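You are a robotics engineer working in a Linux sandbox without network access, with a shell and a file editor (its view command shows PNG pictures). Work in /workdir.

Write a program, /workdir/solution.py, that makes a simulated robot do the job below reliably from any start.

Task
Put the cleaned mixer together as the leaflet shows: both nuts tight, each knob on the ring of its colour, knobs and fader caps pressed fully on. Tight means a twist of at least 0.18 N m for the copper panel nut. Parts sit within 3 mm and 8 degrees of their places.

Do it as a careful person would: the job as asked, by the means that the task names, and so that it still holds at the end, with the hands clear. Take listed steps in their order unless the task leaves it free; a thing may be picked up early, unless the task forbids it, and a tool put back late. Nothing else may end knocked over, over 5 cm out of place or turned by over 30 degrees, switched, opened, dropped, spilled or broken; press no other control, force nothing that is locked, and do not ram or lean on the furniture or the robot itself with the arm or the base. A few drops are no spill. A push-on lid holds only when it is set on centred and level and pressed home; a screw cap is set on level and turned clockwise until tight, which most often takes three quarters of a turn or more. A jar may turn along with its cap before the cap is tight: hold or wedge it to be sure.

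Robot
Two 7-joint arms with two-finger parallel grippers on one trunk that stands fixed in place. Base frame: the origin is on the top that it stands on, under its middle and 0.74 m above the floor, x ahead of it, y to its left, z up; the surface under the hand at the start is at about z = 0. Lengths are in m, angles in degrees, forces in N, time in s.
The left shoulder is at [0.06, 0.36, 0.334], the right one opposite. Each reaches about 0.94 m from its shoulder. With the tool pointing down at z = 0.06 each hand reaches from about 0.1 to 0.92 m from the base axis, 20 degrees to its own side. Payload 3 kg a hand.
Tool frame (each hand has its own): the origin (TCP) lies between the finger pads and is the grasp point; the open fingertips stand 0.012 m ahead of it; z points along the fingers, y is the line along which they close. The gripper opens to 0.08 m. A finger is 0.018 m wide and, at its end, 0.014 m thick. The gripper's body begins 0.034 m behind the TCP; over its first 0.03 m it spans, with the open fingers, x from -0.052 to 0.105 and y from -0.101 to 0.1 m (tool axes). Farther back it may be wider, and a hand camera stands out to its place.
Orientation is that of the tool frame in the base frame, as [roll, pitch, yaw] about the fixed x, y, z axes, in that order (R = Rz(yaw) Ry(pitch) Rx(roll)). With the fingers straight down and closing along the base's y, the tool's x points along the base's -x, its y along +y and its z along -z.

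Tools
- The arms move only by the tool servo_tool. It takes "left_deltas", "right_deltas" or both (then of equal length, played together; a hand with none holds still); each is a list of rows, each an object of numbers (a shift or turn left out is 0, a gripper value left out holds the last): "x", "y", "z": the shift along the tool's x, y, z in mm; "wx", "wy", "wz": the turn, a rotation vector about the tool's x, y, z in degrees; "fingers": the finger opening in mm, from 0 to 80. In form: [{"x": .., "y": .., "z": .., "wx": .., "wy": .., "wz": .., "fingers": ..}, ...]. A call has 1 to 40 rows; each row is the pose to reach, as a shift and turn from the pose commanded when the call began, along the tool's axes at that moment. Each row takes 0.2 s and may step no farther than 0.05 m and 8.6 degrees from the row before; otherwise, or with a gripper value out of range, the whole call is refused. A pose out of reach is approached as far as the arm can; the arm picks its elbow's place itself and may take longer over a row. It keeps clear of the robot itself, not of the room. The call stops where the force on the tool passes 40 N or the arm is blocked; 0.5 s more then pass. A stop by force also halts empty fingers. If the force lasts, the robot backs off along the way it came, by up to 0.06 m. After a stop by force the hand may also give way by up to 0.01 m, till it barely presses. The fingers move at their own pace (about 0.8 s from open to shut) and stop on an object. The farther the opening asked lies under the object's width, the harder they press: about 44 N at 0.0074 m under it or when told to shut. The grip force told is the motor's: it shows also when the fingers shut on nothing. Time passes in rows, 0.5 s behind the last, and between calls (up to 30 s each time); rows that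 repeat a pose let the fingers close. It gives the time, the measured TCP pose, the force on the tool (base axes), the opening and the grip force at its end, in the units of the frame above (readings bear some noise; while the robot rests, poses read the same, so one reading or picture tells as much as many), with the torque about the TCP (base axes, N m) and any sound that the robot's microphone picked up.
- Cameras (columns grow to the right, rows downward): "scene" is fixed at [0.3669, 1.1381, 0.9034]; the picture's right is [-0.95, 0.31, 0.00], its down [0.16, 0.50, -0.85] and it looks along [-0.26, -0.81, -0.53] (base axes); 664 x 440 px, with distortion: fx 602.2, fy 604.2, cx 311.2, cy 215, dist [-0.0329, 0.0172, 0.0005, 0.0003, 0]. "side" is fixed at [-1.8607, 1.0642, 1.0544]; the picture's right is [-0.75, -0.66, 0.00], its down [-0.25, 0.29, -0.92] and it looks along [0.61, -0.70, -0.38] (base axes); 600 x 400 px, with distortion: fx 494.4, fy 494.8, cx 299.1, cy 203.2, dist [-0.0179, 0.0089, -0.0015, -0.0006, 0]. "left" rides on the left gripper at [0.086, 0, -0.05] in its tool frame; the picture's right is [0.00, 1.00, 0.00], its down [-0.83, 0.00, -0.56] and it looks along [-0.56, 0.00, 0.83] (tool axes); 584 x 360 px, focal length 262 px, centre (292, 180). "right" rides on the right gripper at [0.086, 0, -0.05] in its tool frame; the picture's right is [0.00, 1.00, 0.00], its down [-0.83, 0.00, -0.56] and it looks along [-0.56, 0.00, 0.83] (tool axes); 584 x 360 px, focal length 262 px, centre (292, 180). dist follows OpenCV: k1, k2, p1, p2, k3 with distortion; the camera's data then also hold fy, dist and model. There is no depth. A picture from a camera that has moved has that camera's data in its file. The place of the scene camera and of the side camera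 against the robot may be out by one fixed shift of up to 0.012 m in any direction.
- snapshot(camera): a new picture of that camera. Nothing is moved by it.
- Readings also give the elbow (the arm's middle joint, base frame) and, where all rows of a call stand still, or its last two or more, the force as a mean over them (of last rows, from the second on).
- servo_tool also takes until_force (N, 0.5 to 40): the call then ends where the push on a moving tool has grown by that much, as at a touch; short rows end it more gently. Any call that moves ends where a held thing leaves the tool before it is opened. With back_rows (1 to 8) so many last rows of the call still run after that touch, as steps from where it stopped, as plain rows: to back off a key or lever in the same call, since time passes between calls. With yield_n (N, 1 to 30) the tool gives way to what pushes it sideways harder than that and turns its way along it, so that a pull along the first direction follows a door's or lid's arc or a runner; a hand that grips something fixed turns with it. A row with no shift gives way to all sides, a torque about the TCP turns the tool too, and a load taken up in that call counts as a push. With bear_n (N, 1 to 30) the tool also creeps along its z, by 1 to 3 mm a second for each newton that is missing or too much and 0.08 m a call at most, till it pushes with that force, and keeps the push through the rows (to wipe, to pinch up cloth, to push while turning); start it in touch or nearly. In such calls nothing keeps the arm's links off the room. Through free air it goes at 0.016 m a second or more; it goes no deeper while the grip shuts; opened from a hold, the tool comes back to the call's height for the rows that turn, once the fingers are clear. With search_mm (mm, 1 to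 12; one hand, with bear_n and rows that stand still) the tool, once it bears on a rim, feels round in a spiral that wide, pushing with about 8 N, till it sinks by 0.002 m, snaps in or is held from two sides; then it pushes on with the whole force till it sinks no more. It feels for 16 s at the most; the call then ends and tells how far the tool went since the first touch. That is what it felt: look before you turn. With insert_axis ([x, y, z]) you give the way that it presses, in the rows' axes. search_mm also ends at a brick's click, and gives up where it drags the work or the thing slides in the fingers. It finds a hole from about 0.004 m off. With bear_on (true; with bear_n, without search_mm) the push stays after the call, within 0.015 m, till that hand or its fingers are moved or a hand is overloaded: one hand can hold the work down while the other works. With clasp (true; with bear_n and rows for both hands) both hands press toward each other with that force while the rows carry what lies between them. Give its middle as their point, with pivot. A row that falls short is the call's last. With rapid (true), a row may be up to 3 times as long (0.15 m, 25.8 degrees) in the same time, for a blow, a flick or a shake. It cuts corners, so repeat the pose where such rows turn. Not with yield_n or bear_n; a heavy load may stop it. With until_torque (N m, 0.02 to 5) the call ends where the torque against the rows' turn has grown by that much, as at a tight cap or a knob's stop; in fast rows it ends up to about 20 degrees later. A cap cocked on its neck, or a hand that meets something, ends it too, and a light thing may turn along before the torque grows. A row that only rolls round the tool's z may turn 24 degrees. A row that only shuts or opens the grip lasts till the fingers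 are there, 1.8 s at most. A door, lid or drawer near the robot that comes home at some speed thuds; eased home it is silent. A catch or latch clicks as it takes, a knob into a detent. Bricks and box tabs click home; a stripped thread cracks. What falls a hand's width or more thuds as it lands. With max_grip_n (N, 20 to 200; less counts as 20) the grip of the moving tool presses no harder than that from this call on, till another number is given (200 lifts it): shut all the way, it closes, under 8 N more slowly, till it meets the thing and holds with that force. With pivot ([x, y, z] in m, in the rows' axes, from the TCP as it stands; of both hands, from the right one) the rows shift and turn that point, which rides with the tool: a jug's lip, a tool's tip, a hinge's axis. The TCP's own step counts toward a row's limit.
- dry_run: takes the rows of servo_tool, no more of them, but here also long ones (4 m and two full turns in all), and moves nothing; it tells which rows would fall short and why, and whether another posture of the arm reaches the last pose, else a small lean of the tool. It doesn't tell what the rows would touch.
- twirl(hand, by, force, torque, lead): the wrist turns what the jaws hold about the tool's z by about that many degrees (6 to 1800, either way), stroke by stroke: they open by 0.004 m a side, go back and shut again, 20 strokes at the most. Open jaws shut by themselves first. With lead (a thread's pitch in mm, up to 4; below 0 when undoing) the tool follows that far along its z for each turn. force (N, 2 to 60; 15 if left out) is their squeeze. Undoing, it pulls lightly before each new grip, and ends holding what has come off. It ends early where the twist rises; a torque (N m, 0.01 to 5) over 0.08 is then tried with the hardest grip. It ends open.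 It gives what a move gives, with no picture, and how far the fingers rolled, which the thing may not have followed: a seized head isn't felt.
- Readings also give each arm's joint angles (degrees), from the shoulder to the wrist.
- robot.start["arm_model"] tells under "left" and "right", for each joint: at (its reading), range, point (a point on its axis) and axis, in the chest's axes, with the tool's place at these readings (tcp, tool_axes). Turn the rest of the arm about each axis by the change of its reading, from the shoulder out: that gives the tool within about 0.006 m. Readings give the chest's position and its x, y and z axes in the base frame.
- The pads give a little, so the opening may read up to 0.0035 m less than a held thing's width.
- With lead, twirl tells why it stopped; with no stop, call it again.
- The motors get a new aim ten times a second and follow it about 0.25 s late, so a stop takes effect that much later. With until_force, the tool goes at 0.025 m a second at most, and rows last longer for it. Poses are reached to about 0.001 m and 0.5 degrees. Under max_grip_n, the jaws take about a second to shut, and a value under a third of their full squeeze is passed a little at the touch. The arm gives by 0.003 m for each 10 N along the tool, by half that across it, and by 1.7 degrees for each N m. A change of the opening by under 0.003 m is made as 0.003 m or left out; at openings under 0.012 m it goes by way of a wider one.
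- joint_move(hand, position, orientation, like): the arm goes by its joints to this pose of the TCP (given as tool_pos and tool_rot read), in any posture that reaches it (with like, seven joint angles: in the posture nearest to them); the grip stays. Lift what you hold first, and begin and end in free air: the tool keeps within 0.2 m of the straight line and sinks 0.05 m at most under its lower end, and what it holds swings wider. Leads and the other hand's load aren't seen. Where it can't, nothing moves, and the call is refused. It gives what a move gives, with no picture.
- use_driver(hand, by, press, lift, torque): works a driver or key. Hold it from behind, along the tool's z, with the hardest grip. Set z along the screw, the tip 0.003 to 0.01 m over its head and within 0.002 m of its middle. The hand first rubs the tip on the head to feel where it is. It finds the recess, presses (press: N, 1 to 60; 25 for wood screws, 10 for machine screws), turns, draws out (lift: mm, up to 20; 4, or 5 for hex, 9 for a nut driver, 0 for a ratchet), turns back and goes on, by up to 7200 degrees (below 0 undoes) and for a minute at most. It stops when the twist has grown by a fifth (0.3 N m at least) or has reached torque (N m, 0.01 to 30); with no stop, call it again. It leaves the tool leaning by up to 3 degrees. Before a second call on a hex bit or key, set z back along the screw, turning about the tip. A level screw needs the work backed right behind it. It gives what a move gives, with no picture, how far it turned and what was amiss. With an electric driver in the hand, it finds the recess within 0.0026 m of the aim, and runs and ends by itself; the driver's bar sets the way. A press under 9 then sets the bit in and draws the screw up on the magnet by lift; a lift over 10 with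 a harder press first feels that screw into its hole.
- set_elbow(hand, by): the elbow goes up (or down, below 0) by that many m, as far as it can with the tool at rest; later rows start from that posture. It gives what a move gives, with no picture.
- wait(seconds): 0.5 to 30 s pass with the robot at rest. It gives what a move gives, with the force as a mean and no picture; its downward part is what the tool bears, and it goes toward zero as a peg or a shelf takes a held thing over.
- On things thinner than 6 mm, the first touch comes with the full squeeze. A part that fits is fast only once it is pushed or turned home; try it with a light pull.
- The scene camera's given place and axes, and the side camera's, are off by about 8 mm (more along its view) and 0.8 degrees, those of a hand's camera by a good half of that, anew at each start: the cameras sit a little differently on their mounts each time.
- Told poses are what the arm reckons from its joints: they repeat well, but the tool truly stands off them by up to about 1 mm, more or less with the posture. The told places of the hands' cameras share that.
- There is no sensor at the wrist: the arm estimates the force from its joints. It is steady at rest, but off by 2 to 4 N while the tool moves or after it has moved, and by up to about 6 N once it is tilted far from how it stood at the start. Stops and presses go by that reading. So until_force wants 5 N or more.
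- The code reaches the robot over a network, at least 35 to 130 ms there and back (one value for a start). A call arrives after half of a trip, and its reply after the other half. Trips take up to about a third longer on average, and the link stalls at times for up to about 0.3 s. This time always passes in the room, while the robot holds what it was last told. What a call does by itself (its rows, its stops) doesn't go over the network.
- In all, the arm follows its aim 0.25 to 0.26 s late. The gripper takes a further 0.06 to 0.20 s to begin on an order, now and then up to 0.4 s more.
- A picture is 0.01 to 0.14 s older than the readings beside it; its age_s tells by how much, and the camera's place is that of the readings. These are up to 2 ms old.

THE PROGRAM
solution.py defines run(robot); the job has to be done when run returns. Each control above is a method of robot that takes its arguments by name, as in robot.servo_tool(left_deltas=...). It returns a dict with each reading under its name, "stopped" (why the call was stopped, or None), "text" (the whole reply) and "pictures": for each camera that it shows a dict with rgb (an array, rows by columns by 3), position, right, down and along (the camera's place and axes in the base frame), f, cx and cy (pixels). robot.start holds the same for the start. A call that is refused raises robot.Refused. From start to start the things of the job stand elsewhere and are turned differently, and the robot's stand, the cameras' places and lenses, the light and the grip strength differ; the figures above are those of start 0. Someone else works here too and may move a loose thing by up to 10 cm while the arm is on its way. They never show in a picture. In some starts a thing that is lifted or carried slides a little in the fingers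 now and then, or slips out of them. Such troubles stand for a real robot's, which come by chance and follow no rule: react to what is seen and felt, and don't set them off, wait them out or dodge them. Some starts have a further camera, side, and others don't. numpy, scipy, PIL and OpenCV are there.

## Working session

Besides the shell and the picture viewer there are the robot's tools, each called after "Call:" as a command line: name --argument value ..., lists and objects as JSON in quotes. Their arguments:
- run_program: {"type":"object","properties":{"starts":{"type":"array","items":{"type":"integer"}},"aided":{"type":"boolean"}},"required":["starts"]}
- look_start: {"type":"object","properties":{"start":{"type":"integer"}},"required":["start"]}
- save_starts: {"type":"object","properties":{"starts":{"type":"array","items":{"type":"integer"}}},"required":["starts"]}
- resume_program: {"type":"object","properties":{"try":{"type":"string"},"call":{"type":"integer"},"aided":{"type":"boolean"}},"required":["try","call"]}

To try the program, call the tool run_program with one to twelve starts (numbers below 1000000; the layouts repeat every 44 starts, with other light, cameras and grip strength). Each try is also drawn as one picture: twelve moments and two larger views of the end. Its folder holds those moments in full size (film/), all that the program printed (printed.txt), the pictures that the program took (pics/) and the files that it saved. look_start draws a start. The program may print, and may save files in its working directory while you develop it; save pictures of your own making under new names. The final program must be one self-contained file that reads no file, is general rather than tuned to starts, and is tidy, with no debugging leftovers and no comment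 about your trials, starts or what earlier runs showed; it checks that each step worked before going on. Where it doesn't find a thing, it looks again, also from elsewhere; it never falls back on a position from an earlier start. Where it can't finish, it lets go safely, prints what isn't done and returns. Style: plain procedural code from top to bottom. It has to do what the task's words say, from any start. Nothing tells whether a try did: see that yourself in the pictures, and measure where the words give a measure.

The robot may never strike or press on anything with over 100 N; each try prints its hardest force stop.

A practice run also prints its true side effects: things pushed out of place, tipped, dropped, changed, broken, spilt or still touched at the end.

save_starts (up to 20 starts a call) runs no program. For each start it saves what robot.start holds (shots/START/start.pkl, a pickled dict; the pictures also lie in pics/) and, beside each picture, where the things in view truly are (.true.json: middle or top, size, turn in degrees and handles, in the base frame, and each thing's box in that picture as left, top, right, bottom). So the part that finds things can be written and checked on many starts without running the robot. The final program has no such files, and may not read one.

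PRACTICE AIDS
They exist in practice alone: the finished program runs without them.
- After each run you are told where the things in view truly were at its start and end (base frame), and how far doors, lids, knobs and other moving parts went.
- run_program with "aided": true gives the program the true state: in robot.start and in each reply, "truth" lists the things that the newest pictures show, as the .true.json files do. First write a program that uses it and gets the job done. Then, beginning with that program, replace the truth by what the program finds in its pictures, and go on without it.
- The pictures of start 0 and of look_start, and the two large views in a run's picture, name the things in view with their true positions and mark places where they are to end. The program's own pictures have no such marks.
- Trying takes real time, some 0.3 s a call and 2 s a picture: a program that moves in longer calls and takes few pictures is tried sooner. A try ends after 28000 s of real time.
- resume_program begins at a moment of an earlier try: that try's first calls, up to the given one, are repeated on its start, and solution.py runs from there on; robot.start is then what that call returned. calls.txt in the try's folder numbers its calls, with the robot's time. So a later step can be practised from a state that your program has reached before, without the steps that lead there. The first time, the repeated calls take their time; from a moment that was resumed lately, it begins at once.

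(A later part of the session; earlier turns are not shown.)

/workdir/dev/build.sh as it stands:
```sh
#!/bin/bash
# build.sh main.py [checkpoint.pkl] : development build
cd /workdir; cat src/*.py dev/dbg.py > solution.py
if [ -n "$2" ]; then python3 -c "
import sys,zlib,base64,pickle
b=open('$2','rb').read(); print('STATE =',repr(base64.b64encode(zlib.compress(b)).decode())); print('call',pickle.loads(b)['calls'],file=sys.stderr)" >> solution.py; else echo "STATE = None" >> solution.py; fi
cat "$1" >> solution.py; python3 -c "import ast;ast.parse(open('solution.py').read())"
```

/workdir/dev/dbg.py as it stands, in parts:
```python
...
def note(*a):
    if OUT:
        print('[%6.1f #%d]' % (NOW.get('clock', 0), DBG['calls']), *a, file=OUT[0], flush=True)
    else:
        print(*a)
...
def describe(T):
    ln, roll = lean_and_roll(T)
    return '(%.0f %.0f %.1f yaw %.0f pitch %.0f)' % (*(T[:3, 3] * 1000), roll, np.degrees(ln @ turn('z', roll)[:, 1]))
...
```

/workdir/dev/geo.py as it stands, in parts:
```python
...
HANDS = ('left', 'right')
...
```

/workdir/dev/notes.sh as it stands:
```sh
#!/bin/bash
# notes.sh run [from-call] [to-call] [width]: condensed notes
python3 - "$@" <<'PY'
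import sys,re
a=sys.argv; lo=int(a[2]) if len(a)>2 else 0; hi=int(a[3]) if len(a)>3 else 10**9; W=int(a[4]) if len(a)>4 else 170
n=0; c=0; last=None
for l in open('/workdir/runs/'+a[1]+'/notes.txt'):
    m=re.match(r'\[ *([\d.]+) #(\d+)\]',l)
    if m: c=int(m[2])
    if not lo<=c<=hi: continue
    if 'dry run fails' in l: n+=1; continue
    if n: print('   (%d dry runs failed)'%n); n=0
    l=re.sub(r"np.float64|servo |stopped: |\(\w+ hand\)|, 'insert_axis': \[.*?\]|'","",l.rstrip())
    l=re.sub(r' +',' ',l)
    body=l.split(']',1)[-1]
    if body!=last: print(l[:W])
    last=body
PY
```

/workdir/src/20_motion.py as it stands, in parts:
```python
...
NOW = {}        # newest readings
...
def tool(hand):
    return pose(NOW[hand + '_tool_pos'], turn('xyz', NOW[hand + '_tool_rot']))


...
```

Call:
run_program --starts '[2,8,10,14,0,4,5,6,7,11]' --aided true

```text
start 2: the program ran to its end; ended at 881 s after 411 calls; force stops 0; side effects: none; picture: runs/021_start2/film.png
truly, at the start (base frame, m): channel card middle [0.42, -0.17, 0.031], turned -90.0 degrees; channel card middle [0.352, -0.249, 0.031], turned 89.0 degrees; channel card middle [0.402, -0.408, 0.03], turned -175.0 degrees; mixer panel middle [0.41, 0.26, 0.04], turned -90.0 degrees; copper panel nut middle [0.289, 0.346, 0.019], turned -126.0 degrees; copper panel nut middle [0.168, 0.165, 0.007], turned -6.0 degrees; blue knob middle [0.293, -0.391, 0.021], turned 22.0 degrees; white knob middle [0.298, 0.178, 0.021], turned -14.0 degrees; fader cap middle [0.252, -0.341, 0.02], turned -111.0 degrees; blue knob middle [0.219, 0.231, 0.021], turned -47.0 degrees; white knob middle [0.244, -0.206, 0.021], turned -147.0 degrees; fader cap middle [0.182, -0.33, 0.007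], turned 103.0 degrees; blue knob middle [0.176, 0.075, 0.009], turned -163.0 degrees; white knob middle [0.197, 0.019, 0.009], turned -85.0 degrees; fader cap middle [0.193, -0.116, 0.011], turned 82.0 degrees; mixer leaflet middle [0.642, -0.051, 0.133], turned -88.0 degrees
truly, at the end (base frame, m): channel card middle [0.415, 0.056, 0.049], turned -91.0 degrees; channel card middle [0.416, 0.001, 0.049], turned -90.0 degrees; channel card middle [0.414, -0.054, 0.049], turned -91.0 degrees; mixer panel middle [0.415, 0.002, 0.068], turned -91.0 degrees; copper panel nut middle [0.48, -0.091, 0.062], turned -170.0 degrees; copper panel nut middle [0.482, 0.091, 0.062], turned -19.0 degrees; blue knob middle [0.454, 0.001, 0.065], turned 112.0 degrees; white knob middle [0.419, 0.001, 0.065], turned -24.0 degrees; fader cap middle [0.374, -0.053, 0.064], turned 89.0 degrees; blue knob middle [0.453, 0.055, 0.065], turned -155.0 degrees; white knob middle [0.418, 0.056, 0.065], turned -58.0 degrees; fader cap middle [0.182, -0.33, 0.007], turned 103.0 degrees; blue knob middle [0.452, -0.054, 0.065], turned -179.0 degrees; white knob middle [0.417, -0.054, 0.065], turned -74.0 degrees; fader cap middle [0.376, 0.002, 0.064], turned 90.0 degrees; work shorts middle [0.228, -0.82, 0.003], its own corners (two of the hem, then the upper outer ends) [[-0.01, -0.503, 0.006], [-0.01, -1.137, 0.006], [0.47, -1.018, 0.007], [0.469, -0.625, 0.011]], the middle of its top edge [0.47, -0.82, 0.002], 100% lying open
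Not done: the fader cap at (-40, 55) mm is not on

start 8: the program ran to its end; ended at 1313 s after 597 calls; force stops 0; side effects: none; picture: runs/021_start8/film.png
truly, at the start (base frame, m): channel card middle [0.458, -0.155, 0.031], turned 97.0 degrees; channel card middle [0.426, -0.234, 0.031], turned 76.0 degrees; channel card middle [0.423, -0.392, 0.031], turned -83.0 degrees; mixer panel middle [0.41, 0.26, 0.04], turned -90.0 degrees; copper panel nut middle [0.167, 0.245, 0.007], turned 63.0 degrees; copper panel nut middle [0.234, 0.071, 0.019], turned -24.0 degrees; blue knob middle [0.17, -0.026, 0.009], turned -19.0 degrees; white knob middle [0.303, 0.347, 0.021], turned -107.0 degrees; fader cap middle [0.193, -0.261, 0.008], turned 27.0 degrees; blue knob middle [0.261, -0.231, 0.021], turned -104.0 degrees; white knob middle [0.187, 0.031, 0.009], turned -107.0 degrees; fader cap middle [0.246, -0.154, 0.02], turned 165.0 degrees; blue knob middle [0.288, 0.253, 0.021], turned 27.0 degrees; white knob middle [0.24, -0.339, 0.021], turned 142.0 degrees; fader cap middle [0.293, -0.174, 0.02], turned -61.0 degrees; mixer leaflet middle [0.647, 0.03, 0.133], turned -89.0 degrees
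truly, at the end (base frame, m): channel card middle [0.416, 0.055, 0.049], turned -91.0 degrees; channel card middle [0.416, 0.0, 0.049], turned -91.0 degrees; channel card middle [0.414, -0.055, 0.049], turned -91.0 degrees; mixer panel middle [0.416, 0.0, 0.068], turned -91.0 degrees; copper panel nut middle [0.483, 0.091, 0.062], turned -33.0 degrees; copper panel nut middle [0.48, -0.091, 0.062], turned -75.0 degrees; blue knob middle [0.454, 0.054, 0.065], turned 156.0 degrees; white knob middle [0.419, 0.0, 0.065], turned 161.0 degrees; fader cap middle [0.376, 0.056, 0.064], turned 89.0 degrees; blue knob middle [0.454, 0.0, 0.065], turned -18.0 degrees; white knob middle [0.417, -0.055, 0.065], turned -93.0 degrees; fader cap middle [0.376, 0.001, 0.064], turned -91.0 degrees; blue knob middle [0.452, -0.055, 0.065], turned 25.0 degrees; white knob middle [0.419, 0.055, 0.065], turned -83.0 degrees; fader cap middle [0.374, -0.054, 0.064], turned -91.0 degrees; door lever middle [0.664, 0.761, 0.281], turned to -0.0 degrees (shut 0.0, open 40.0)
truly, parts that move: door lever turns from 0 (shut) to 40 (open) degrees: -0 at the start, -0 to -0 on the way, -0 at the end
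The mixer is put together.

start 10: the program ran to its end; ended at 967 s after 464 calls; force stops 0; side effects: none; picture: runs/021_start10/film.png
truly, at the start (base frame, m): channel card middle [0.42, -0.27, 0.031], turned -90.0 degrees; channel card middle [0.42, -0.345, 0.031], turned 90.0 degrees; channel card middle [0.356, -0.493, 0.031], turned 142.0 degrees; mixer panel middle [0.41, 0.16, 0.04], turned -90.0 degrees; copper panel nut middle [0.172, 0.031, 0.007], turned -173.0 degrees; copper panel nut middle [0.169, 0.101, 0.007], turned 165.0 degrees; blue knob middle [0.168, -0.037, 0.009], turned -120.0 degrees; white knob middle [0.299, 0.08, 0.021], turned -164.0 degrees; fader cap middle [0.263, -0.466, 0.02], turned 58.0 degrees; blue knob middle [0.284, -0.332, 0.021], turned 176.0 degrees; white knob middle [0.282, -0.105, 0.021], turned -178.0 degrees; fader cap middle [0.201, -0.092, 0.014], turned 52.0 degrees; blue knob middle [0.212, 0.235, 0.021], turned -164.0 degrees; white knob middle [0.215, -0.262, 0.021], turned 41.0 degrees; fader cap middle [0.232, -0.374, 0.02], turned -144.0 degrees; mixer leaflet middle [0.649, -0.069, 0.133], turned -90.0 degrees
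truly, at the end (base frame, m): channel card middle [0.416, -0.045, 0.049], turned -91.0 degrees; channel card middle [0.415, -0.1, 0.049], turned -90.0 degrees; channel card middle [0.415, -0.154, 0.049], turned -91.0 degrees; mixer panel middle [0.415, -0.099, 0.068], turned -91.0 degrees; copper panel nut middle [0.48, -0.191, 0.062], turned -163.0 degrees; copper panel nut middle [0.482, -0.009, 0.062], turned 89.0 degrees; blue knob middle [0.453, -0.155, 0.065], turned -151.0 degrees; white knob middle [0.418, -0.154, 0.065], turned -158.0 degrees; fader cap middle [0.375, -0.154, 0.064], turned 89.0 degrees; blue knob middle [0.453, -0.1, 0.065], turned -95.0 degrees; white knob middle [0.418, -0.1, 0.065], turned 166.0 degrees; fader cap middle [0.376, -0.045, 0.064], turned 89.0 degrees; blue knob middle [0.454, -0.046, 0.065], turned 90.0 degrees; white knob middle [0.419, -0.045, 0.065], turned 157.0 degrees; fader cap middle [0.375, -0.1, 0.064], turned -90.0 degrees; door lever middle [0.664, 0.661, 0.281], turned to -0.0 degrees (shut 0.0, open 40.0)
truly, parts that move: door lever turns from 0 (shut) to 40 (open) degrees: -0 at the start, -0 to -0 on the way, -0 at the end
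The mixer is put together.

start 14: the program ran to its end; ended at 922 s after 440 calls; force stops 0; side effects: none; picture: runs/021_start14/film.png
truly, at the start (base frame, m): channel card middle [0.42, -0.17, 0.031], turned -90.0 degrees; channel card middle [0.37, -0.236, 0.031], turned -88.0 degrees; channel card middle [0.394, -0.37, 0.031], turned 39.0 degrees; mixer panel middle [0.41, 0.26, 0.04], turned -90.0 degrees; copper panel nut middle [0.215, 0.281, 0.019], turned -55.0 degrees; copper panel nut middle [0.189, 0.141, 0.007], turned -166.0 degrees; blue knob middle [0.169, -0.265, 0.009], turned 37.0 degrees; white knob middle [0.298, 0.163, 0.021], turned -23.0 degrees; fader cap middle [0.253, -0.359, 0.02], turned 126.0 degrees; blue knob middle [0.239, 0.168, 0.021], turned 13.0 degrees; white knob middle [0.186, -0.01, 0.009], turned 26.0 degrees; fader cap middle [0.18, -0.208, 0.008], turned -42.0 degrees; blue knob middle [0.251, 0.115, 0.021], turned -19.0 degrees; white knob middle [0.185, -0.06, 0.009], turned -35.0 degrees; fader cap middle [0.249, -0.147, 0.02], turned 163.0 degrees; mixer leaflet middle [0.639, -0.028, 0.133], turned -91.0 degrees
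truly, at the end (base frame, m): channel card middle [0.415, 0.054, 0.049], turned -90.0 degrees; channel card middle [0.416, -0.001, 0.049], turned -91.0 degrees; channel card middle [0.415, -0.056, 0.049], turned -91.0 degrees; mixer panel middle [0.415, 0.0, 0.068], turned -90.0 degrees; copper panel nut middle [0.482, 0.09, 0.062], turned -162.0 degrees; copper panel nut middle [0.481, -0.092, 0.062], turned -159.0 degrees; blue knob middle [0.453, 0.054, 0.065], turned 23.0 degrees; white knob middle [0.418, 0.054, 0.065], turned -114.0 degrees; fader cap middle [0.375, 0.055, 0.064], turned -90.0 degrees; blue knob middle [0.454, -0.001, 0.065], turned -22.0 degrees; white knob middle [0.418, -0.056, 0.065], turned 28.0 degrees; fader cap middle [0.376, -0.001, 0.064], turned 90.0 degrees; blue knob middle [0.453, -0.057, 0.065], turned -59.0 degrees; white knob middle [0.419, -0.001, 0.065], turned -7.0 degrees; fader cap middle [0.375, -0.056, 0.064], turned -90.0 degrees; work shorts middle [0.228, -0.82, 0.003], its own corners (two of the hem, then the upper outer ends) [[-0.01, -0.503, 0.006], [-0.01, -1.137, 0.006], [0.47, -1.018, 0.007], [0.469, -0.625, 0.011]], the middle of its top edge [0.47, -0.82, 0.002], 100% lying open
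The mixer is put together.

start 0: the program ran to its end; ended at 946 s after 449 calls; force stops 0; side effects: none; picture: runs/021_start0/film.png
truly, at the start (base frame, m): channel card middle [0.371, -0.255, 0.031], turned 10.0 degrees; channel card middle [0.478, -0.341, 0.031], turned -8.0 degrees; channel card middle [0.316, -0.436, 0.031], turned -68.0 degrees; mixer panel middle [0.41, 0.21, 0.04], turned -90.0 degrees; copper panel nut middle [0.247, 0.242, 0.019], turned 68.0 degrees; copper panel nut middle [0.25, -0.089, 0.019], turned 50.0 degrees; blue knob middle [0.171, -0.195, 0.009], turned -130.0 degrees; white knob middle [0.199, -0.088, 0.009], turned 128.0 degrees; fader cap middle [0.292, -0.28, 0.02], turned 32.0 degrees; blue knob middle [0.236, -0.219, 0.021], turned 120.0 degrees; white knob middle [0.183, -0.265, 0.009], turned -79.0 degrees; fader cap middle [0.239, -0.321, 0.02], turned 111.0 degrees; blue knob middle [0.173, 0.114, 0.009], turned 98.0 degrees; white knob middle [0.182, -0.309, 0.009], turned -127.0 degrees; fader cap middle [0.231, 0.0, 0.02], turned 61.0 degrees; mixer leaflet middle [0.636, -0.026, 0.133], turned -90.0 degrees
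truly, at the end (base frame, m): channel card middle [0.415, 0.005, 0.049], turned -90.0 degrees; channel card middle [0.415, -0.049, 0.049], turned -90.0 degrees; channel card middle [0.414, -0.103, 0.049], turned -90.0 degrees; mixer panel middle [0.415, -0.049, 0.068], turned -90.0 degrees; copper panel nut middle [0.482, 0.042, 0.062], turned 49.0 degrees; copper panel nut middle [0.48, -0.14, 0.062], turned 15.0 degrees; blue knob middle [0.453, 0.005, 0.065], turned -40.0 degrees; white knob middle [0.417, -0.103, 0.065], turned 127.0 degrees; fader cap middle [0.375, -0.049, 0.064], turned 90.0 degrees; blue knob middle [0.453, -0.05, 0.065], turned -150.0 degrees; white knob middle [0.418, -0.049, 0.065], turned 70.0 degrees; fader cap middle [0.375, 0.006, 0.064], turned -90.0 degrees; blue knob middle [0.452, -0.103, 0.065], turned 68.0 degrees; white knob middle [0.418, 0.005, 0.065], turned 23.0 degrees; fader cap middle [0.374, -0.103, 0.064], turned 89.0 degrees; work shorts middle [0.228, -0.87, 0.003], its own corners (two of the hem, then the upper outer ends) [[-0.01, -0.553, 0.006], [-0.01, -1.187, 0.006], [0.47, -1.068, 0.007], [0.469, -0.675, 0.011]], the middle of its top edge [0.47, -0.87, 0.002], 100% lying open
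The mixer is put together.

start 4: the program ran to its end; ended at 810 s after 400 calls; force stops 0; side effects: none; picture: runs/021_start4/film.png
truly, at the start (base frame, m): channel card middle [0.44, -0.173, 0.031], turned -84.0 degrees; channel card middle [0.413, -0.257, 0.031], turned -85.0 degrees; channel card middle [0.47, -0.328, 0.031], turned 93.0 degrees; mixer panel middle [0.41, 0.26, 0.04], turned -90.0 degrees; copper panel nut middle [0.284, 0.301, 0.019], turned 58.0 degrees; copper panel nut middle [0.288, 0.149, 0.019], turned -2.0 degrees; blue knob middle [0.224, -0.237, 0.021], turned 175.0 degrees; white knob middle [0.306, 0.088, 0.021], turned -54.0 degrees; fader cap middle [0.182, -0.168, 0.008], turned -96.0 degrees; blue knob middle [0.195, 0.082, 0.009], turned -10.0 degrees; white knob middle [0.191, -0.029, 0.009], turned 139.0 degrees; fader cap middle [0.178, -0.075, 0.008], turned -44.0 degrees; blue knob middle [0.212, 0.011, 0.021], turned -18.0 degrees; white knob middle [0.26, 0.045, 0.021], turned 63.0 degrees; fader cap middle [0.226, -0.277, 0.02], turned 58.0 degrees; mixer leaflet middle [0.646, -0.058, 0.133], turned -89.0 degrees
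truly, at the end (base frame, m): channel card middle [0.417, 0.054, 0.049], turned -91.0 degrees; channel card middle [0.416, -0.001, 0.049], turned -91.0 degrees; channel card middle [0.415, -0.056, 0.049], turned -91.0 degrees; mixer panel middle [0.415, 0.0, 0.068], turned -91.0 degrees; copper panel nut middle [0.483, 0.09, 0.062], turned 53.0 degrees; copper panel nut middle [0.48, -0.092, 0.062], turned -49.0 degrees; blue knob middle [0.455, 0.054, 0.065], turned -80.0 degrees; white knob middle [0.419, -0.001, 0.065], turned -56.0 degrees; fader cap middle [0.376, 0.0, 0.064], turned 89.0 degrees; blue knob middle [0.454, -0.001, 0.065], turned -19.0 degrees; white knob middle [0.42, 0.054, 0.065], turned 156.0 degrees; fader cap middle [0.375, -0.055, 0.064], turned -91.0 degrees; blue knob middle [0.453, -0.057, 0.065], turned -52.0 degrees; white knob middle [0.418, -0.056, 0.065], turned 75.0 degrees; fader cap middle [0.377, 0.055, 0.064], turned 89.0 degrees; door lever middle [0.664, 0.761, 0.281], turned to -0.0 degrees (shut 0.0, open 40.0)
truly, parts that move: door lever turns from 0 (shut) to 40 (open) degrees: -0 at the start, -0 to -0 on the way, -0 at the end
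The mixer is put together.

start 5: the program ran to its end; ended at 907 s after 417 calls; force stops 0; side effects: none; picture: runs/021_start5/film.png
truly, at the start (base frame, m): channel card middle [0.382, -0.165, 0.031], turned -83.0 degrees; channel card middle [0.381, -0.252, 0.031], turned 85.0 degrees; channel card middle [0.478, -0.39, 0.031], turned 157.0 degrees; mixer panel middle [0.41, 0.26, 0.04], turned -90.0 degrees; copper panel nut middle [0.168, 0.106, 0.007], turned 146.0 degrees; copper panel nut middle [0.293, 0.286, 0.019], turned -169.0 degrees; blue knob middle [0.221, 0.107, 0.021], turned -168.0 degrees; white knob middle [0.239, -0.073, 0.021], turned 111.0 degrees; fader cap middle [0.183, 0.014, 0.008], turned 1.0 degrees; blue knob middle [0.189, -0.267, 0.009], turned -22.0 degrees; white knob middle [0.212, 0.179, 0.021], turned 40.0 degrees; fader cap middle [0.255, -0.116, 0.02], turned 131.0 degrees; blue knob middle [0.244, -0.154, 0.021], turned 103.0 degrees; white knob middle [0.24, -0.269, 0.021], turned 130.0 degrees; fader cap middle [0.303, -0.112, 0.02], turned -62.0 degrees; mixer leaflet middle [0.644, 0.09, 0.133], turned -91.0 degrees
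truly, at the end (base frame, m): channel card middle [0.416, 0.054, 0.049], turned -91.0 degrees; channel card middle [0.416, 0.0, 0.049], turned -91.0 degrees; channel card middle [0.415, -0.057, 0.049], turned -91.0 degrees; mixer panel middle [0.415, -0.001, 0.068], turned -91.0 degrees; copper panel nut middle [0.481, -0.093, 0.062], turned 100.0 degrees; copper panel nut middle [0.483, 0.089, 0.062], turned -171.0 degrees; blue knob middle [0.453, -0.057, 0.065], turned 176.0 degrees; white knob middle [0.418, -0.057, 0.065], turned 140.0 degrees; fader cap middle [0.375, -0.056, 0.064], turned -91.0 degrees; blue knob middle [0.454, 0.053, 0.065], turned 143.0 degrees; white knob middle [0.419, 0.0, 0.065], turned -51.0 degrees; fader cap middle [0.376, 0.054, 0.064], turned -91.0 degrees; blue knob middle [0.454, 0.0, 0.065], turned -162.0 degrees; white knob middle [0.419, 0.054, 0.065], turned -113.0 degrees; fader cap middle [0.376, 0.0, 0.064], turned -91.0 degrees; door lever middle [0.664, 0.761, 0.281], turned to -0.0 degrees (shut 0.0, open 40.0)
truly, parts that move: door lever turns from 0 (shut) to 40 (open) degrees: -0 at the start, -0 to -0 on the way, -0 at the end
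The mixer is put together.

start 6: the program ran to its end; ended at 913 s after 436 calls; force stops 0; side effects: none; picture: runs/021_start6/film.png
truly, at the start (base frame, m): channel card middle [0.415, -0.188, 0.031], turned -69.0 degrees; channel card middle [0.339, -0.386, 0.031], turned 81.0 degrees; channel card middle [0.509, -0.335, 0.031], turned -163.0 degrees; mixer panel middle [0.41, 0.26, 0.04], turned -90.0 degrees; copper panel nut middle [0.223, 0.085, 0.019], turned -72.0 degrees; copper panel nut middle [0.216, 0.343, 0.019], turned -168.0 degrees; blue knob middle [0.279, -0.222, 0.021], turned 133.0 degrees; white knob middle [0.236, 0.211, 0.021], turned 111.0 degrees; fader cap middle [0.305, -0.311, 0.02], turned 85.0 degrees; blue knob middle [0.186, 0.099, 0.009], turned 5.0 degrees; white knob middle [0.292, 0.183, 0.021], turned -172.0 degrees; fader cap middle [0.219, -0.177, 0.02], turned 150.0 degrees; blue knob middle [0.26, 0.111, 0.021], turned 92.0 degrees; white knob middle [0.172, -0.205, 0.009], turned 95.0 degrees; fader cap middle [0.233, -0.05, 0.02], turned -166.0 degrees; mixer leaflet middle [0.645, -0.002, 0.133], turned -88.0 degrees
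truly, at the end (base frame, m): channel card middle [0.418, 0.055, 0.049], turned -91.0 degrees; channel card middle [0.415, -0.054, 0.049], turned -91.0 degrees; channel card middle [0.417, 0.0, 0.049], turned -91.0 degrees; mixer panel middle [0.416, 0.0, 0.068], turned -92.0 degrees; copper panel nut middle [0.48, -0.092, 0.062], turned -147.0 degrees; copper panel nut middle [0.484, 0.09, 0.062], turned 45.0 degrees; blue knob middle [0.456, 0.054, 0.065], turned -145.0 degrees; white knob middle [0.421, 0.055, 0.065], turned 21.0 degrees; fader cap middle [0.377, 0.001, 0.064], turned 88.0 degrees; blue knob middle [0.455, -0.001, 0.065], turned -13.0 degrees; white knob middle [0.418, -0.054, 0.065], turned 110.0 degrees; fader cap middle [0.378, 0.056, 0.064], turned -91.0 degrees; blue knob middle [0.453, -0.055, 0.065], turned 75.0 degrees; white knob middle [0.42, 0.0, 0.065], turned -161.0 degrees; fader cap middle [0.375, -0.054, 0.064], turned -92.0 degrees; work shorts middle [0.228, -0.82, 0.003], its own corners (two of the hem, then the upper outer ends) [[-0.01, -0.503, 0.006], [-0.009, -1.137, 0.006], [0.47, -1.018, 0.007], [0.469, -0.625, 0.011]], the middle of its top edge [0.47, -0.82, 0.002], 100% lying open
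The mixer is put together.

start 7: the program ran to its end; ended at 1197 s after 629 calls; force stops 7, the hardest at 79 N; side effects: none; picture: runs/021_start7/film.png
truly, at the start (base frame, m): channel card middle [0.42, -0.27, 0.031], turned -90.0 degrees; channel card middle [0.501, -0.468, 0.031], turned -160.0 degrees; channel card middle [0.364, -0.493, 0.031], turned 52.0 degrees; mixer panel middle [0.41, 0.16, 0.04], turned -90.0 degrees; copper panel nut middle [0.193, 0.042, 0.007], turned 107.0 degrees; copper panel nut middle [0.195, 0.147, 0.007], turned -79.0 degrees; blue knob middle [0.24, -0.363, 0.021], turned -158.0 degrees; white knob middle [0.166, -0.083, 0.009], turned -40.0 degrees; fader cap middle [0.271, -0.45, 0.02], turned -180.0 degrees; blue knob middle [0.234, -0.212, 0.021], turned 150.0 degrees; white knob middle [0.191, -0.106, 0.009], turned 17.0 degrees; fader cap middle [0.221, -0.461, 0.02], turned -77.0 degrees; blue knob middle [0.266, 0.081, 0.021], turned 120.0 degrees; white knob middle [0.173, -0.212, 0.009], turned 130.0 degrees; fader cap middle [0.265, -0.124, 0.02], turned -16.0 degrees; mixer leaflet middle [0.641, -0.1, 0.133], turned -90.0 degrees
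truly, at the end (base frame, m): channel card middle [0.416, -0.045, 0.049], turned -90.0 degrees; channel card middle [0.415, -0.099, 0.049], turned -90.0 degrees; channel card middle [0.416, -0.154, 0.049], turned -91.0 degrees; mixer panel middle [0.416, -0.098, 0.068], turned -90.0 degrees; copper panel nut middle [0.481, -0.19, 0.062], turned 134.0 degrees; copper panel nut middle [0.482, -0.008, 0.062], turned -45.0 degrees; blue knob middle [0.454, -0.045, 0.065], turned -166.0 degrees; white knob middle [0.419, -0.154, 0.065], turned 50.0 degrees; fader cap middle [0.376, -0.153, 0.064], turned -91.0 degrees; blue knob middle [0.453, -0.099, 0.065], turned -118.0 degrees; white knob middle [0.418, -0.099, 0.065], turned 32.0 degrees; fader cap middle [0.376, -0.045, 0.064], turned -90.0 degrees; blue knob middle [0.454, -0.154, 0.065], turned 89.0 degrees; white knob middle [0.419, -0.045, 0.065], turned -148.0 degrees; fader cap middle [0.375, -0.098, 0.064], turned -91.0 degrees; work shorts middle [0.228, -0.92, 0.003], its own corners (two of the hem, then the upper outer ends) [[-0.01, -0.603, 0.006], [-0.009, -1.237, 0.006], [0.47, -1.118, 0.007], [0.469, -0.725, 0.011]], the middle of its top edge [0.47, -0.92, 0.002], 100% lying open
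truly, parts that move: door turns from 0 (shut) to 100 (open) degrees: 0 at the start, 0 to 0 on the way, 0 at the end
The mixer is put together.

start 11: the program ran to its end; ended at 929 s after 436 calls; force stops 1, the hardest at 40 N; side effects: none; picture: runs/021_start11/film.png
truly, at the start (base frame, m): channel card middle [0.382, -0.203, 0.031], turned 123.0 degrees; channel card middle [0.488, -0.305, 0.031], turned -1.0 degrees; channel card middle [0.373, -0.363, 0.031], turned -76.0 degrees; mixer panel middle [0.41, 0.26, 0.04], turned -90.0 degrees; copper panel nut middle [0.28, 0.127, 0.019], turned 39.0 degrees; copper panel nut middle [0.18, -0.024, 0.007], turned -2.0 degrees; blue knob middle [0.211, -0.304, 0.021], turned -132.0 degrees; white knob middle [0.301, 0.333, 0.021], turned 141.0 degrees; fader cap middle [0.239, -0.206, 0.02], turned -135.0 degrees; blue knob middle [0.295, -0.292, 0.021], turned -155.0 degrees; white knob middle [0.244, 0.278, 0.021], turned -98.0 degrees; fader cap middle [0.263, 0.083, 0.02], turned -119.0 degrees; blue knob middle [0.199, -0.191, 0.009], turned -105.0 degrees; white knob middle [0.247, -0.09, 0.021], turned -90.0 degrees; fader cap middle [0.197, -0.265, 0.008], turned 35.0 degrees; mixer leaflet middle [0.644, 0.043, 0.133], turned -88.0 degrees
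truly, at the end (base frame, m): channel card middle [0.416, 0.055, 0.049], turned -91.0 degrees; channel card middle [0.415, -0.001, 0.049], turned -91.0 degrees; channel card middle [0.414, -0.055, 0.049], turned -91.0 degrees; mixer panel middle [0.415, -0.001, 0.068], turned -91.0 degrees; copper panel nut middle [0.48, -0.092, 0.062], turned 22.0 degrees; copper panel nut middle [0.482, 0.09, 0.062], turned 16.0 degrees; blue knob middle [0.454, 0.055, 0.065], turned -20.0 degrees; white knob middle [0.418, -0.001, 0.065], turned 51.0 degrees; fader cap middle [0.375, 0.0, 0.064], turned -90.0 degrees; blue knob middle [0.452, -0.055, 0.065], turned -69.0 degrees; white knob middle [0.419, 0.055, 0.065], turned -114.0 degrees; fader cap middle [0.374, -0.054, 0.064], turned -91.0 degrees; blue knob middle [0.453, -0.001, 0.065], turned -113.0 degrees; white knob middle [0.417, -0.055, 0.065], turned -68.0 degrees; fader cap middle [0.197, -0.265, 0.008], turned 35.0 degrees; work shorts middle [0.228, -0.82, 0.003], its own corners (two of the hem, then the upper outer ends) [[-0.01, -0.503, 0.006], [-0.009, -1.137, 0.006], [0.47, -1.018, 0.007], [0.469, -0.625, 0.011]], the middle of its top edge [0.47, -0.82, 0.002], 100% lying open
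Not done: the fader cap at (-40, 55) mm is not on
```

```bash
cd /workdir && for r in runs/021_*; do echo $r $(grep -E "measured" $r/notes.txt | head -2 | sed -E 's/.*measured //; s/ tilt [0-9.]+//g' | tr '\n' ' '); done; for s in 2 11; do echo == $s; n=$(grep "CHECKPOINT step10" runs/021_start$s/notes.txt | sed -E 's/.*#([0-9]+).*/\1/'); grep -E "found cap|rejected cap" runs/021_start$s/notes.txt | head -8| cut -c1-120; dev/notes.sh 021_start$s $n 999 190 | head -30; done; grep -h "passed its limit" runs/021_start11/notes.txt | cut -c1-250
```

```text
runs/021_start0 left (415.0 -49.8 30.0 | yaw -0.1) (415.2 -49.9 30.2 | yaw 0.1) [1. 1.] right (414.9 -49.5 29.9 | yaw -0.1) (414.8 -49.8 29.6 | yaw -0.0) [1. 1.]
runs/021_start10 left (402.5 -100.3 30.2 | yaw 0.3) (405.7 -101.9 26.4 | yaw 0.4) [0.62 0.52] left (415.0 -99.8 30.4 | yaw 0.0) (415.0 -100.0 30.3 | yaw 0.0) [1. 1.]
runs/021_start11 left (413.8 -0.0 29.7 | yaw 0.1) (414.1 -0.2 30.0 | yaw 0.1) [1. 1.] right (413.9 -0.1 29.9 | yaw 0.0) (414.0 -0.4 30.5 | yaw 0.1) [1. 1.]
runs/021_start14 left (414.4 0.2 30.1 | yaw 0.1) (414.5 0.0 30.1 | yaw 0.2) [1. 1.] right (414.7 0.1 29.9 | yaw -0.0) (415.1 -0.2 30.3 | yaw -0.0) [1. 1.]
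runs/021_start2 left (414.8 0.4 30.1 | yaw 0.0) (414.8 0.2 29.6 | yaw 0.0) [1. 1.] right (414.9 0.8 29.8 | yaw -0.1) (414.7 0.8 29.8 | yaw -0.1) [1. 1.]
runs/021_start4 left (414.8 0.3 30.1 | yaw -0.1) (414.5 0.1 30.3 | yaw -0.1) [1. 1.] right (415.8 -0.2 30.6 | yaw -0.2) (415.6 0.0 30.4 | yaw -0.1) [1. 1.]
runs/021_start5 left (414.2 0.6 30.1 | yaw -0.2) (414.1 0.4 29.8 | yaw -0.1) [1. 1.] right (414.8 0.1 30.1 | yaw 0.1) (414.9 0.5 30.0 | yaw 0.1) [1. 1.]
runs/021_start6 left (414.7 0.3 30.1 | yaw -0.1) (414.7 0.8 30.8 | yaw -0.0) [1. 0.98] right (415.0 0.3 30.2 | yaw -0.1) (414.8 0.2 30.0 | yaw -0.1) [1. 1.]
runs/021_start7 left (414.5 -100.6 30.5 | yaw -0.1) (414.3 -100.3 30.4 | yaw -0.1) [1. 1.] right (415.4 -99.1 29.8 | yaw 0.0) (415.6 -99.1 29.6 | yaw -0.0) [0.98 0.98]
runs/021_start8 left (414.9 0.4 30.2 | yaw -0.2) (414.9 0.4 30.0 | yaw -0.1) [1. 1.] right (415.2 0.9 29.6 | yaw -0.1) (414.9 0.5 29.3 | yaw -0.1) [1. 1.]
== 2
[ 237.7 #146]   found cap (182.5 -330.0 7.5 | yaw 90.0 tilt 180.0) 0.87
[ 237.7 #146]   found cap (252.0 -341.0 19.5 | yaw 159.7 tilt 0.0) 0.82
[ 237.7 #146]   found cap (193.5 -116.3 11.0 | yaw 164.2 tilt 90.0) 0.74
[ 849.5 #403] CHECKPOINT step10
   (1 dry runs failed)
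[ 849.5 #405] grasp cap left (190 -330 17.7 yaw -180 pitch -28) move cost 266 open 31
[ 858.1 #408] agreement 0.58
[ 858.1 #408] inspect cap (181.6 -330.3 2.9 | yaw -86.9 tilt 125.5) TRUE-est [0.4 0.3 4.1] tilt 90/125 dyaw -80
[ 858.1 #408] no grasp for cap (181.6 -330.3 2.9 | yaw -86.9 tilt 125.5)
[ 880.5 #411] END [the fader cap at (-40, 55) mm is not on] []
== 11
[ 249.3 #151]   found cap (262.6 83.1 19.5 | yaw 152.0 tilt 0.0) 0.81
[ 249.3 #151]   found cap (196.6 -265.8 7.5 | yaw -54.8 tilt 0.0) 0.78
[ 249.3 #151]   found cap (238.7 -206.2 19.5 | yaw -46.1 tilt 0.0) 0.73
[ 899.4 #429] CHECKPOINT step10
[ 899.4 #430] grasp cap left (200 -265 17.7 yaw -175 pitch -24) move cost 157 open 36
[ 907.7 #433] agreement 0.22
[ 907.7 #433] inspect cap (187.9 -264.9 2.9 | yaw 59.2 tilt 58.4) TRUE-est [ 9.1 -0.1 5.1] tilt 0/58 dyaw 66
[ 907.7 #433] no grasp for cap (187.9 -264.9 2.9 | yaw 59.2 tilt 58.4)
[ 929.1 #436] END [the fader cap at (-40, 55) mm is not on] []
[ 847.7 #403]   servo ['right'] 22 {'until_force': 7} stopped: row 13 (right hand): the force on the tool passed its limit at 40 N (the readings are from after the stop) pos [372.5 -54.6  78.3] F [-0.6, -0.9, 1.4] M [0.21, -0.2, 0.01] w 0.0215 31.7
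```

```bash
cd /workdir && grep -n "passed its limit\|CHECKPOINT" runs/021_start7/notes.txt | sed -E 's/the force on the tool passed its limit//; s/\(the readings are from after the stop\)//' | cut -c1-200
```

```text
11:[  68.2 #35] CHECKPOINT cards
44:[ 184.3 #112] CHECKPOINT panel
55:[ 217.1 #135] CHECKPOINT survey
68:[ 247.9 #149] CHECKPOINT step0
86:[ 407.5 #195] CHECKPOINT step1
104:[ 551.5 #240] CHECKPOINT step2
118:[ 582.7 #257] CHECKPOINT step3
135:[ 630.5 #280] CHECKPOINT step4
197:[ 698.8 #333]   servo ['right'] 4 {} stopped: row 4 (left hand):  at 43 N  (hand on the other arm) pos [ 272.6 -452.2  108.1] F [-1.8, 2.4, -1.2] M [-0.22, -0.15, 0.12] w 0.0327 0.0
265:[ 754.7 #398]   servo ['right'] 2 {} stopped: row 2 (right hand):  at 43 N  (hand on the other arm) pos [ 266.3 -453.3  145.6] F [-1.0, 2.2, -0.8] M [-0.19, 0.0, 0.11] w 0.0597 0.0
267:[ 756.1 #399]   servo ['right'] 4 {} stopped: row 4 (left hand):  at 50 N  (forearm on the other arm) pos [ 262.  -453.   187.1] F [2.6, 1.3, 0.5] M [-0.19, 0.08, -0.05] w 0.0597 0.1
273:[ 759.4 #403]   servo ['right'] 4 {} stopped: row 4 (right hand):  at 79 N  (hand on the other arm) pos [ 253.2 -454.8  239.4] F [-0.5, 1.5, -4.7] M [-0.06, 0.28, 0.2] w 0.0597 0.0
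279:[ 762.7 #407]   servo ['right'] 4 {} stopped: row 4 (right hand):  at 55 N  (hand on the other arm) pos [ 246.  -456.5  288.4] F [-2.7, 0.3, -2.2] M [-0.25, -0.09, 0.16] w 0.0594 0.2
284:[ 765.7 #411]   servo ['left'] 20 {} stopped: row 4 (left hand):  at 58 N  (hand on the other arm) pos [ 275.5 -371.7  256.6] F [-3.0, -0.5, -2.6] M [0.01, -0.27, 0.04] w 0.0603 1.1
286:[ 767.1 #412]   servo ['left'] 4 {} stopped: row 4 (left hand):  at 45 N  (hand on the other arm) pos [ 272.9 -368.4  282.6] F [-1.4, -0.2, -4.1] M [0.11, -0.05, -0.07] w 0.0657 0.7
393:[ 920.2 #490] CHECKPOINT step5
422:[ 963.7 #510] CHECKPOINT step6
448:[ 994.7 #527] CHECKPOINT step7
476:[1029.4 #545] CHECKPOINT step8
505:[1068.6 #565] CHECKPOINT step9
535:[1111.6 #586] CHECKPOINT step10
578:[1174.9 #619] CHECKPOINT final
```

```bash
cd /workdir && dev/notes.sh 021_start7 280 420 235 | grep -v "face \|agreement" | sed -E 's/out of reach, approached as far as the arm can/OOR/; s/\(1 is at the shoulder\)//; s/the force on the tool passed its limit/LIMIT/; s/\(the readings are from after the stop\)//' | cut -c1-215 | head -75
```

```text
[ 630.5 #280] CHECKPOINT step4
[ 630.5 #281] grasp blue left (241 -363 28.5 yaw -150 pitch 0) straight cost 8 open 28
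[ 639.0 #283] text: left hand OOR: row 10 (row 10: the arm would meet the other arm; short by 0.01 m and 0.0 degrees)
[ 639.0 #283] travel stopped left out of reach (251.7 -363.1 89.5 | yaw 30.1 tilt 179.9) goal (240.8 -362.7 88.5 | yaw 30.0 tilt 180.0)
[ 640.7 #284] text: left hand OOR: row 2 (row 2: the arm would meet the other arm; short by 0.008 m and 0.0 degrees)
[ 640.7 #285] grasp blue left (241 -363 28.5 yaw -165 pitch 0) straight cost 8 open 28
[ 643.5 #286] text: left hand OOR: row 1 (row 1: the arm would meet the other arm; short by 0.013 m and 8.0 degrees)
[ 643.5 #286] travel stopped left out of reach (251.6 -363.2 111.5 | yaw 30.1 tilt 179.6) goal (240.8 -362.7 88.5 | yaw 15.0 tilt 180.0)
[ 644.4 #287] text: left hand OOR: row 1 (row 1: the arm would meet the other arm; short by 0.015 m and 0.0 degrees)
[ 644.4 #288] grasp blue left (241 -363 28.5 yaw 180 pitch 0) straight cost 8 open 28
[ 648.4 #289] text: left hand OOR: row 8 (row 8: the arm would meet the other arm; short by 0.004 m and 0.0 degrees)
[ 648.4 #289] travel stopped left out of reach (244.0 -362.7 88.3 | yaw 0.2 tilt 179.8) goal (240.8 -362.7 88.5 | yaw -0.0 tilt 180.0)
[ 649.2 #290] text: left hand OOR: row 1 (row 1: the arm would meet the other arm; short by 0.015 m and 0.0 degrees)
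[ 649.2 #291] grasp blue left (241 -363 28.5 yaw 165 pitch 0) straight cost 8 open 28
[ 652.0 #292] text: left hand OOR: row 2 (row 2: the arm would meet the other arm; short by 0.002 m and 8.0 degrees)
[ 652.0 #292] travel stopped left out of reach (243.8 -362.9 88.6 | yaw -2.3 tilt 179.8) goal (240.8 -362.7 88.5 | yaw -15.0 tilt 180.0)
[ 652.9 #293] text: left hand OOR: row 1 (row 1: the arm would meet the other arm; short by 0.015 m and 0.0 degrees)
[ 652.9 #294] grasp blue left (241 -363 28.5 yaw 150 pitch 0) straight cost 8 open 28
[ 656.7 #295] text: left hand OOR: row 8 (row 8: the arm would meet the other arm; short by 0.005 m and 0.0 degrees)
[ 656.7 #295] travel stopped left out of reach (245.8 -363.0 88.4 | yaw -30.2 tilt 179.6) goal (240.8 -362.7 88.5 | yaw -30.0 tilt 180.0)
[ 657.6 #296] text: left hand OOR: row 1 (row 1: the arm would meet the other arm; short by 0.014 m and 0.0 degrees)
[ 657.6 #297] grasp blue left (241 -363 28.5 yaw 135 pitch 0) straight cost 8 open 28
[ 660.9 #298] text: left hand OOR: row 2 (row 2: the arm would meet the other arm; short by 0.002 m and 7.0 degrees)
[ 660.9 #298] travel stopped left out of reach (243.4 -362.0 89.0 | yaw -37.9 tilt 179.8) goal (240.8 -362.7 88.5 | yaw -45.0 tilt 180.0)
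[ 661.7 #299] text: left hand OOR: row 1 (row 1: the arm would meet the other arm; short by 0.015 m and 0.0 degrees)
[ 663.9 #300] text: left hand OOR: row 1 (row 1: the arm would meet the other arm; short by 0.02 m and 0.0 degrees)
   (1 dry runs failed)
[ 673.9 #313] grasp cap right (277 -450 28.8 yaw -1 pitch 45) move cost 122 open 33
[ 675.2 #314] text: left hand OOR: row 1 (row 1: the arm would meet the other arm; short by 0.02 m and 0.0 degrees)
[ 682.5 #321] inspect cap (271.6 -450.0 19.5 | yaw 90.2 tilt 0.0) TRUE-est [-0.6 -0. 0.5] tilt 0/0 dyaw -0
[ 686.6 #322] text: the left forearm leant on something, up to 19 N
[ 687.4 #323] text: left hand OOR: row 1 (row 1: the arm would meet the other arm; short by 0.017 m and 1.0 degrees) | the left forearm leant on something, up to 17 N
[ 689.1 #324] [left] 4 {} row 2 : the arm was blocked (upper arm on the other arm) pos [ 252.5 -360.6 106.4] F [-0.3, -1.7, 0.1] M [0.15, 0.01, 0.25] w 0.06 0.1
[ 689.1 #324] text: left hand OOR: row 2 (row 2: the arm would meet the other arm; short by 0.02 m and 0.0 degrees) | the left forearm leant on something, up to 35 N | hardest press of base, t
[ 690.5 #325] [left] 2 {} row 1 : the arm was blocked (arm near the other arm) pos [ 251. -360.8 106.2] F [-0.6, -1.2, 0.6] M [0.25, -0.19, 0.06] w 0.06 0.1
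[ 690.5 #325] text: the right upper arm leant on something, up to 10 N | hardest press of base, trunk or arm so far: 31 N
[ 691.4 #326] text: left hand OOR: row 1 (row 1: the arm would meet the other arm; short by 0.019 m and 0.0 degrees) | hardest press of base, trunk or arm so far: 31 N
[ 692.3 #327] text: left hand OOR: row 1 (row 1: the arm would meet the other arm; short by 0.02 m and 0.0 degrees) | hardest press of base, trunk or arm so far: 31 N
[ 693.1 #329] grasp cap right (277 -450 28.8 yaw 0 pitch 45) move cost 122 open 33
[ 694.4 #330] text: the right upper arm leant on something, up to 11 N | hardest press of base, trunk or arm so far: 31 N
[ 696.4 #331] [right] 14 {until_force: 7} row 7 : the arm was blocked (arm near the other arm) pos [ 275.5 -449.6 64.8] F [-1.1, 1.8, -0.8] M [-0.13, 0.13, 0.08] w 0.0327 0.0
[ 696.4 #331] text: the right upper arm leant on something, up to 15 N | hardest press of base, trunk or arm so far: 31 N
[ 697.4 #332] [right] 9 {until_force: 7} row 2 : the arm was blocked (arm near the other arm) pos [ 275.4 -449.7 63.4] F [-1.4, 0.5, -0.4] M [-0.01, -0.07, -0.07] w 0.0327 0.1
[ 697.4 #332] text: hardest press of base, trunk or arm so far: 31 N
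[ 698.8 #333] [right] 4 {} row 4 : LIMIT at 43 N  (hand on the other arm) pos [ 272.6 -452.2 108.1] F [-1.8, 2.4, -1.2] M [-0.22, -0.15, 0.12] w 0.0327 0.0
[ 698.8 #333] text: the right upper arm leant on something, up to 14 N | hardest press of base, trunk or arm so far: 31 N
[ 700.9 #334] text: left hand OOR: row 1 (row 1: the arm would meet the other arm; short by 0.02 m and 0.0 degrees) | hardest press of base, trunk or arm so far: 31 N
   (1 dry runs failed)
[ 711.1 #347] grasp cap right (272 -455 28.8 yaw -90 pitch 45) move cost 122 open 25
[ 712.2 #348] text: left hand OOR: row 1 (row 1: the arm would meet the other arm; short by 0.02 m and 0.0 degrees) | hardest press of base, trunk or arm so far: 31 N
[ 717.4 #354] [right] 22 {} row 1 : the arm was blocked (arm near the other arm) pos [ 272.2 -451.3 107.1] F [-0.1, 2.5, 0.2] M [-0.21, 0.02, 0.0] w 0.0597 0.0
[ 717.4 #354] text: hardest press of base, trunk or arm so far: 31 N
[ 717.4 #354] travel stopped right row 1 : the arm was blocked (arm near the other arm) (272.2 -451.3 107.1 | yaw 178.7 tilt 132.4) goal (271.7 -455.3 88.8 | yaw 90.2 tilt 135.0)
[ 718.6 #355] text: hardest press of base, trunk or arm so far: 31 N
[ 720.8 #356] text: left hand OOR: row 1 (row 1: the arm would meet the other arm; short by 0.019 m and 0.0 degrees) | hardest press of base, trunk or arm so far: 31 N
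[ 721.7 #357] text: left hand OOR: row 1 (row 1: the arm would meet the other arm; short by 0.02 m and 0.0 degrees) | hardest press of base, trunk or arm so far: 31 N
   (1 dry runs failed)
   (1 dry runs failed)
   (1 dry runs failed)
   (1 dry runs failed)
   (1 dry runs failed)
   (1 dry runs failed)
[ 754.7 #398] [right] 2 {} row 2 : LIMIT at 43 N  (hand on the other arm) pos [ 266.3 -453.3 145.6] F [-1.0, 2.2, -0.8] M [-0.19, 0.0, 0.11] w 0.0597 0.0
[ 754.7 #398] text: the right upper arm leant on something, up to 16 N | hardest press of base, trunk or arm so far: 31 N
[ 756.1 #399] [right] 4 {} row 4 : LIMIT at 50 N  (forearm on the other arm) pos [ 262. -453. 187.1] F [2.6, 1.3, 0.5] M [-0.19, 0.08, -0.05] w 0.0597 0.1
[ 756.1 #399] text: the right upper arm leant on something, up to 31 N | hardest press of base, trunk or arm so far: 31 N
[ 756.1 #400] REFUSED joint_move it found no way there; nothing moved
[ 757.3 #401] text: the right upper arm leant on something, up to 22 N | hardest press of base, trunk or arm so far: 31 N
[ 758.1 #402] [right] 14 {} row 1 : the arm was blocked (forearm on the other arm) pos [ 258.2 -453.6 200.7] F [-0.5, 1.9, -1.8] M [-0.03, 0.12, 0.11] w 0.0597 0.0
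[ 758.1 #402] text: the right upper arm leant on something, up to 14 N | hardest press of base, trunk or arm so far: 31 N
[ 759.4 #403] [right] 4 {} row 4 : LIMIT at 79 N  (hand on the other arm) pos [ 253.2 -454.8 239.4] F [-0.5, 1.5, -4.7] M [-0.06, 0.28, 0.2] w 0.0597 0.0
[ 759.4 #403] text: the right upper arm leant on something, up to 17 N | hardest press of base, trunk or arm so far: 31 N
[ 759.4 #404] REFUSED joint_move it found no way there; nothing moved
[ 760.7 #405] text: the right upper arm leant on something, up to 8 N | hardest press of base, trunk or arm so far: 31 N
[ 761.4 #406] [right] 15 {} row 1 : the arm was blocked (forearm on the other arm) pos [ 251.2 -455.3 256.4] F [-0.7, 3.0, -1.3] M [-0.24, 0.01, 0.14] w 0.0597 0.1
```

```bash
cd /workdir && ls runs/021_start7/film | head -20; grep -n "joint_move" runs/021_*/notes.txt | cut -c1-260; cat > dev/m_q.py <<'E'

def assemble(robot):
    for h in HANDS: note(h, describe(tool(h)), NOW[h + '_joint angles'], NOW[h + '_elbow'])
    for c in ('scene', 'side'):
        try:
            cv2.imwrite('now_%s.png' % c, np.asarray(robot.snapshot(camera=c)['pictures'][c]['rgb'])[..., ::-1])
        except Exception as e: note(e)
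    return ['probe']
def withdraw(robot): pass
E
dev/build.sh dev/m_q.py runs/021_start7/cp_step4.pkl
```

```text
00_0s.png
01_40s.png
02_81s.png
03_121s.png
04_175s.png
05_244s.png
06_413s.png
07_578s.png
08_753s.png
09_885s.png
10_1037s.png
11_1197s.png
runs/021_start0/notes.txt:56:[ 224.1 #136]   joint_move {'hand': 'right', 'position': [0.36, -0.62, 0.28]} stopped: None pos [ 359.5 -620.2  279.8] F [-1.4, 1.6, 0.0] M [-0.15, -0.23, -0.08] w 0.08 q [-40.3, -22.6, -0.6, 150.5, -0.5, 52.1, -20.6] 
runs/021_start6/notes.txt:43:[ 182.6 #109]   joint_move {'hand': 'right', 'position': [0.36, -0.62, 0.28]} stopped: None pos [ 360.5 -620.1  280.1] F [0.2, -0.9, 0.6] M [0.01, 0.0, -0.01] w 0.0798 q [-40.2, -22.4, -0.7, 150.3, -0.4, 52.2, -20.6] 
runs/021_start7/notes.txt:269:[ 756.1 #400]   REFUSED joint_move it found no way there; nothing moved
runs/021_start7/notes.txt:275:[ 759.4 #404]   REFUSED joint_move it found no way there; nothing moved
runs/021_start7/notes.txt:281:[ 762.7 #408]   REFUSED joint_move it found no way there; nothing moved
runs/021_start7/notes.txt:288:[ 772.2 #413]   joint_move {'hand': 'left', 'position': [0.36, 0.62, 0.28]} stopped: None pos [360.3 620.2 280.2] F [-0.5, -1.4, 0.5] M [0.15, -0.09, 0.01] w 0.0654 q [-40.6, -22.4, -0.2, 150.2, -0.2, 52.3, -20.7] hardest press of
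runs/021_start7/notes.txt:347:[ 874.8 #463]   joint_move {'hand': 'left', 'position': [0.36, 0.62, 0.28]} stopped: None pos [360.1 620.  280. ] F [-0.5, -0.6, -0.7] M [0.07, -0.08, 0.07] w 0.0291 q [-40.4, -22.5, -0.5, 150.4, -0.3, 52.2, -20.7] hardest press o
runs/021_start8/notes.txt:287:[1122.3 #516]   joint_move {'hand': 'right', 'position': [0.36, -0.62, 0.28]} stopped: None pos [ 359.7 -620.   280.2] F [1.3, 0.1, 1.6] M [-0.12, 0.15, -0.04] w 0.0799 q [-40.3, -22.5, -0.7, 150.3, -0.3, 52.4, -20.9] 
runs/021_start8/notes.txt:300:[1200.7 #544]   joint_move {'hand': 'right', 'position': [0.36, -0.62, 0.28]} stopped: None pos [ 360.1 -620.5  280.2] F [-0.4, 1.4, 1.3] M [-0.26, 0.07, 0.01] w 0.0799 q [-40.3, -22.3, -0.6, 150.1, -0.4, 52.6, -20.7] 
runs/021_start8/notes.txt:308:[1240.8 #558]   joint_move {'hand': 'right', 'position': [0.36, -0.62, 0.28]} stopped: None pos [ 359.9 -620.   280. ] F [1.4, 1.5, 1.2] M [-0.17, 0.28, -0.01] w 0.0799 q [-39.9, -22.5, -1.0, 150.3, -0.4, 52.3, -20.5] call 280
```

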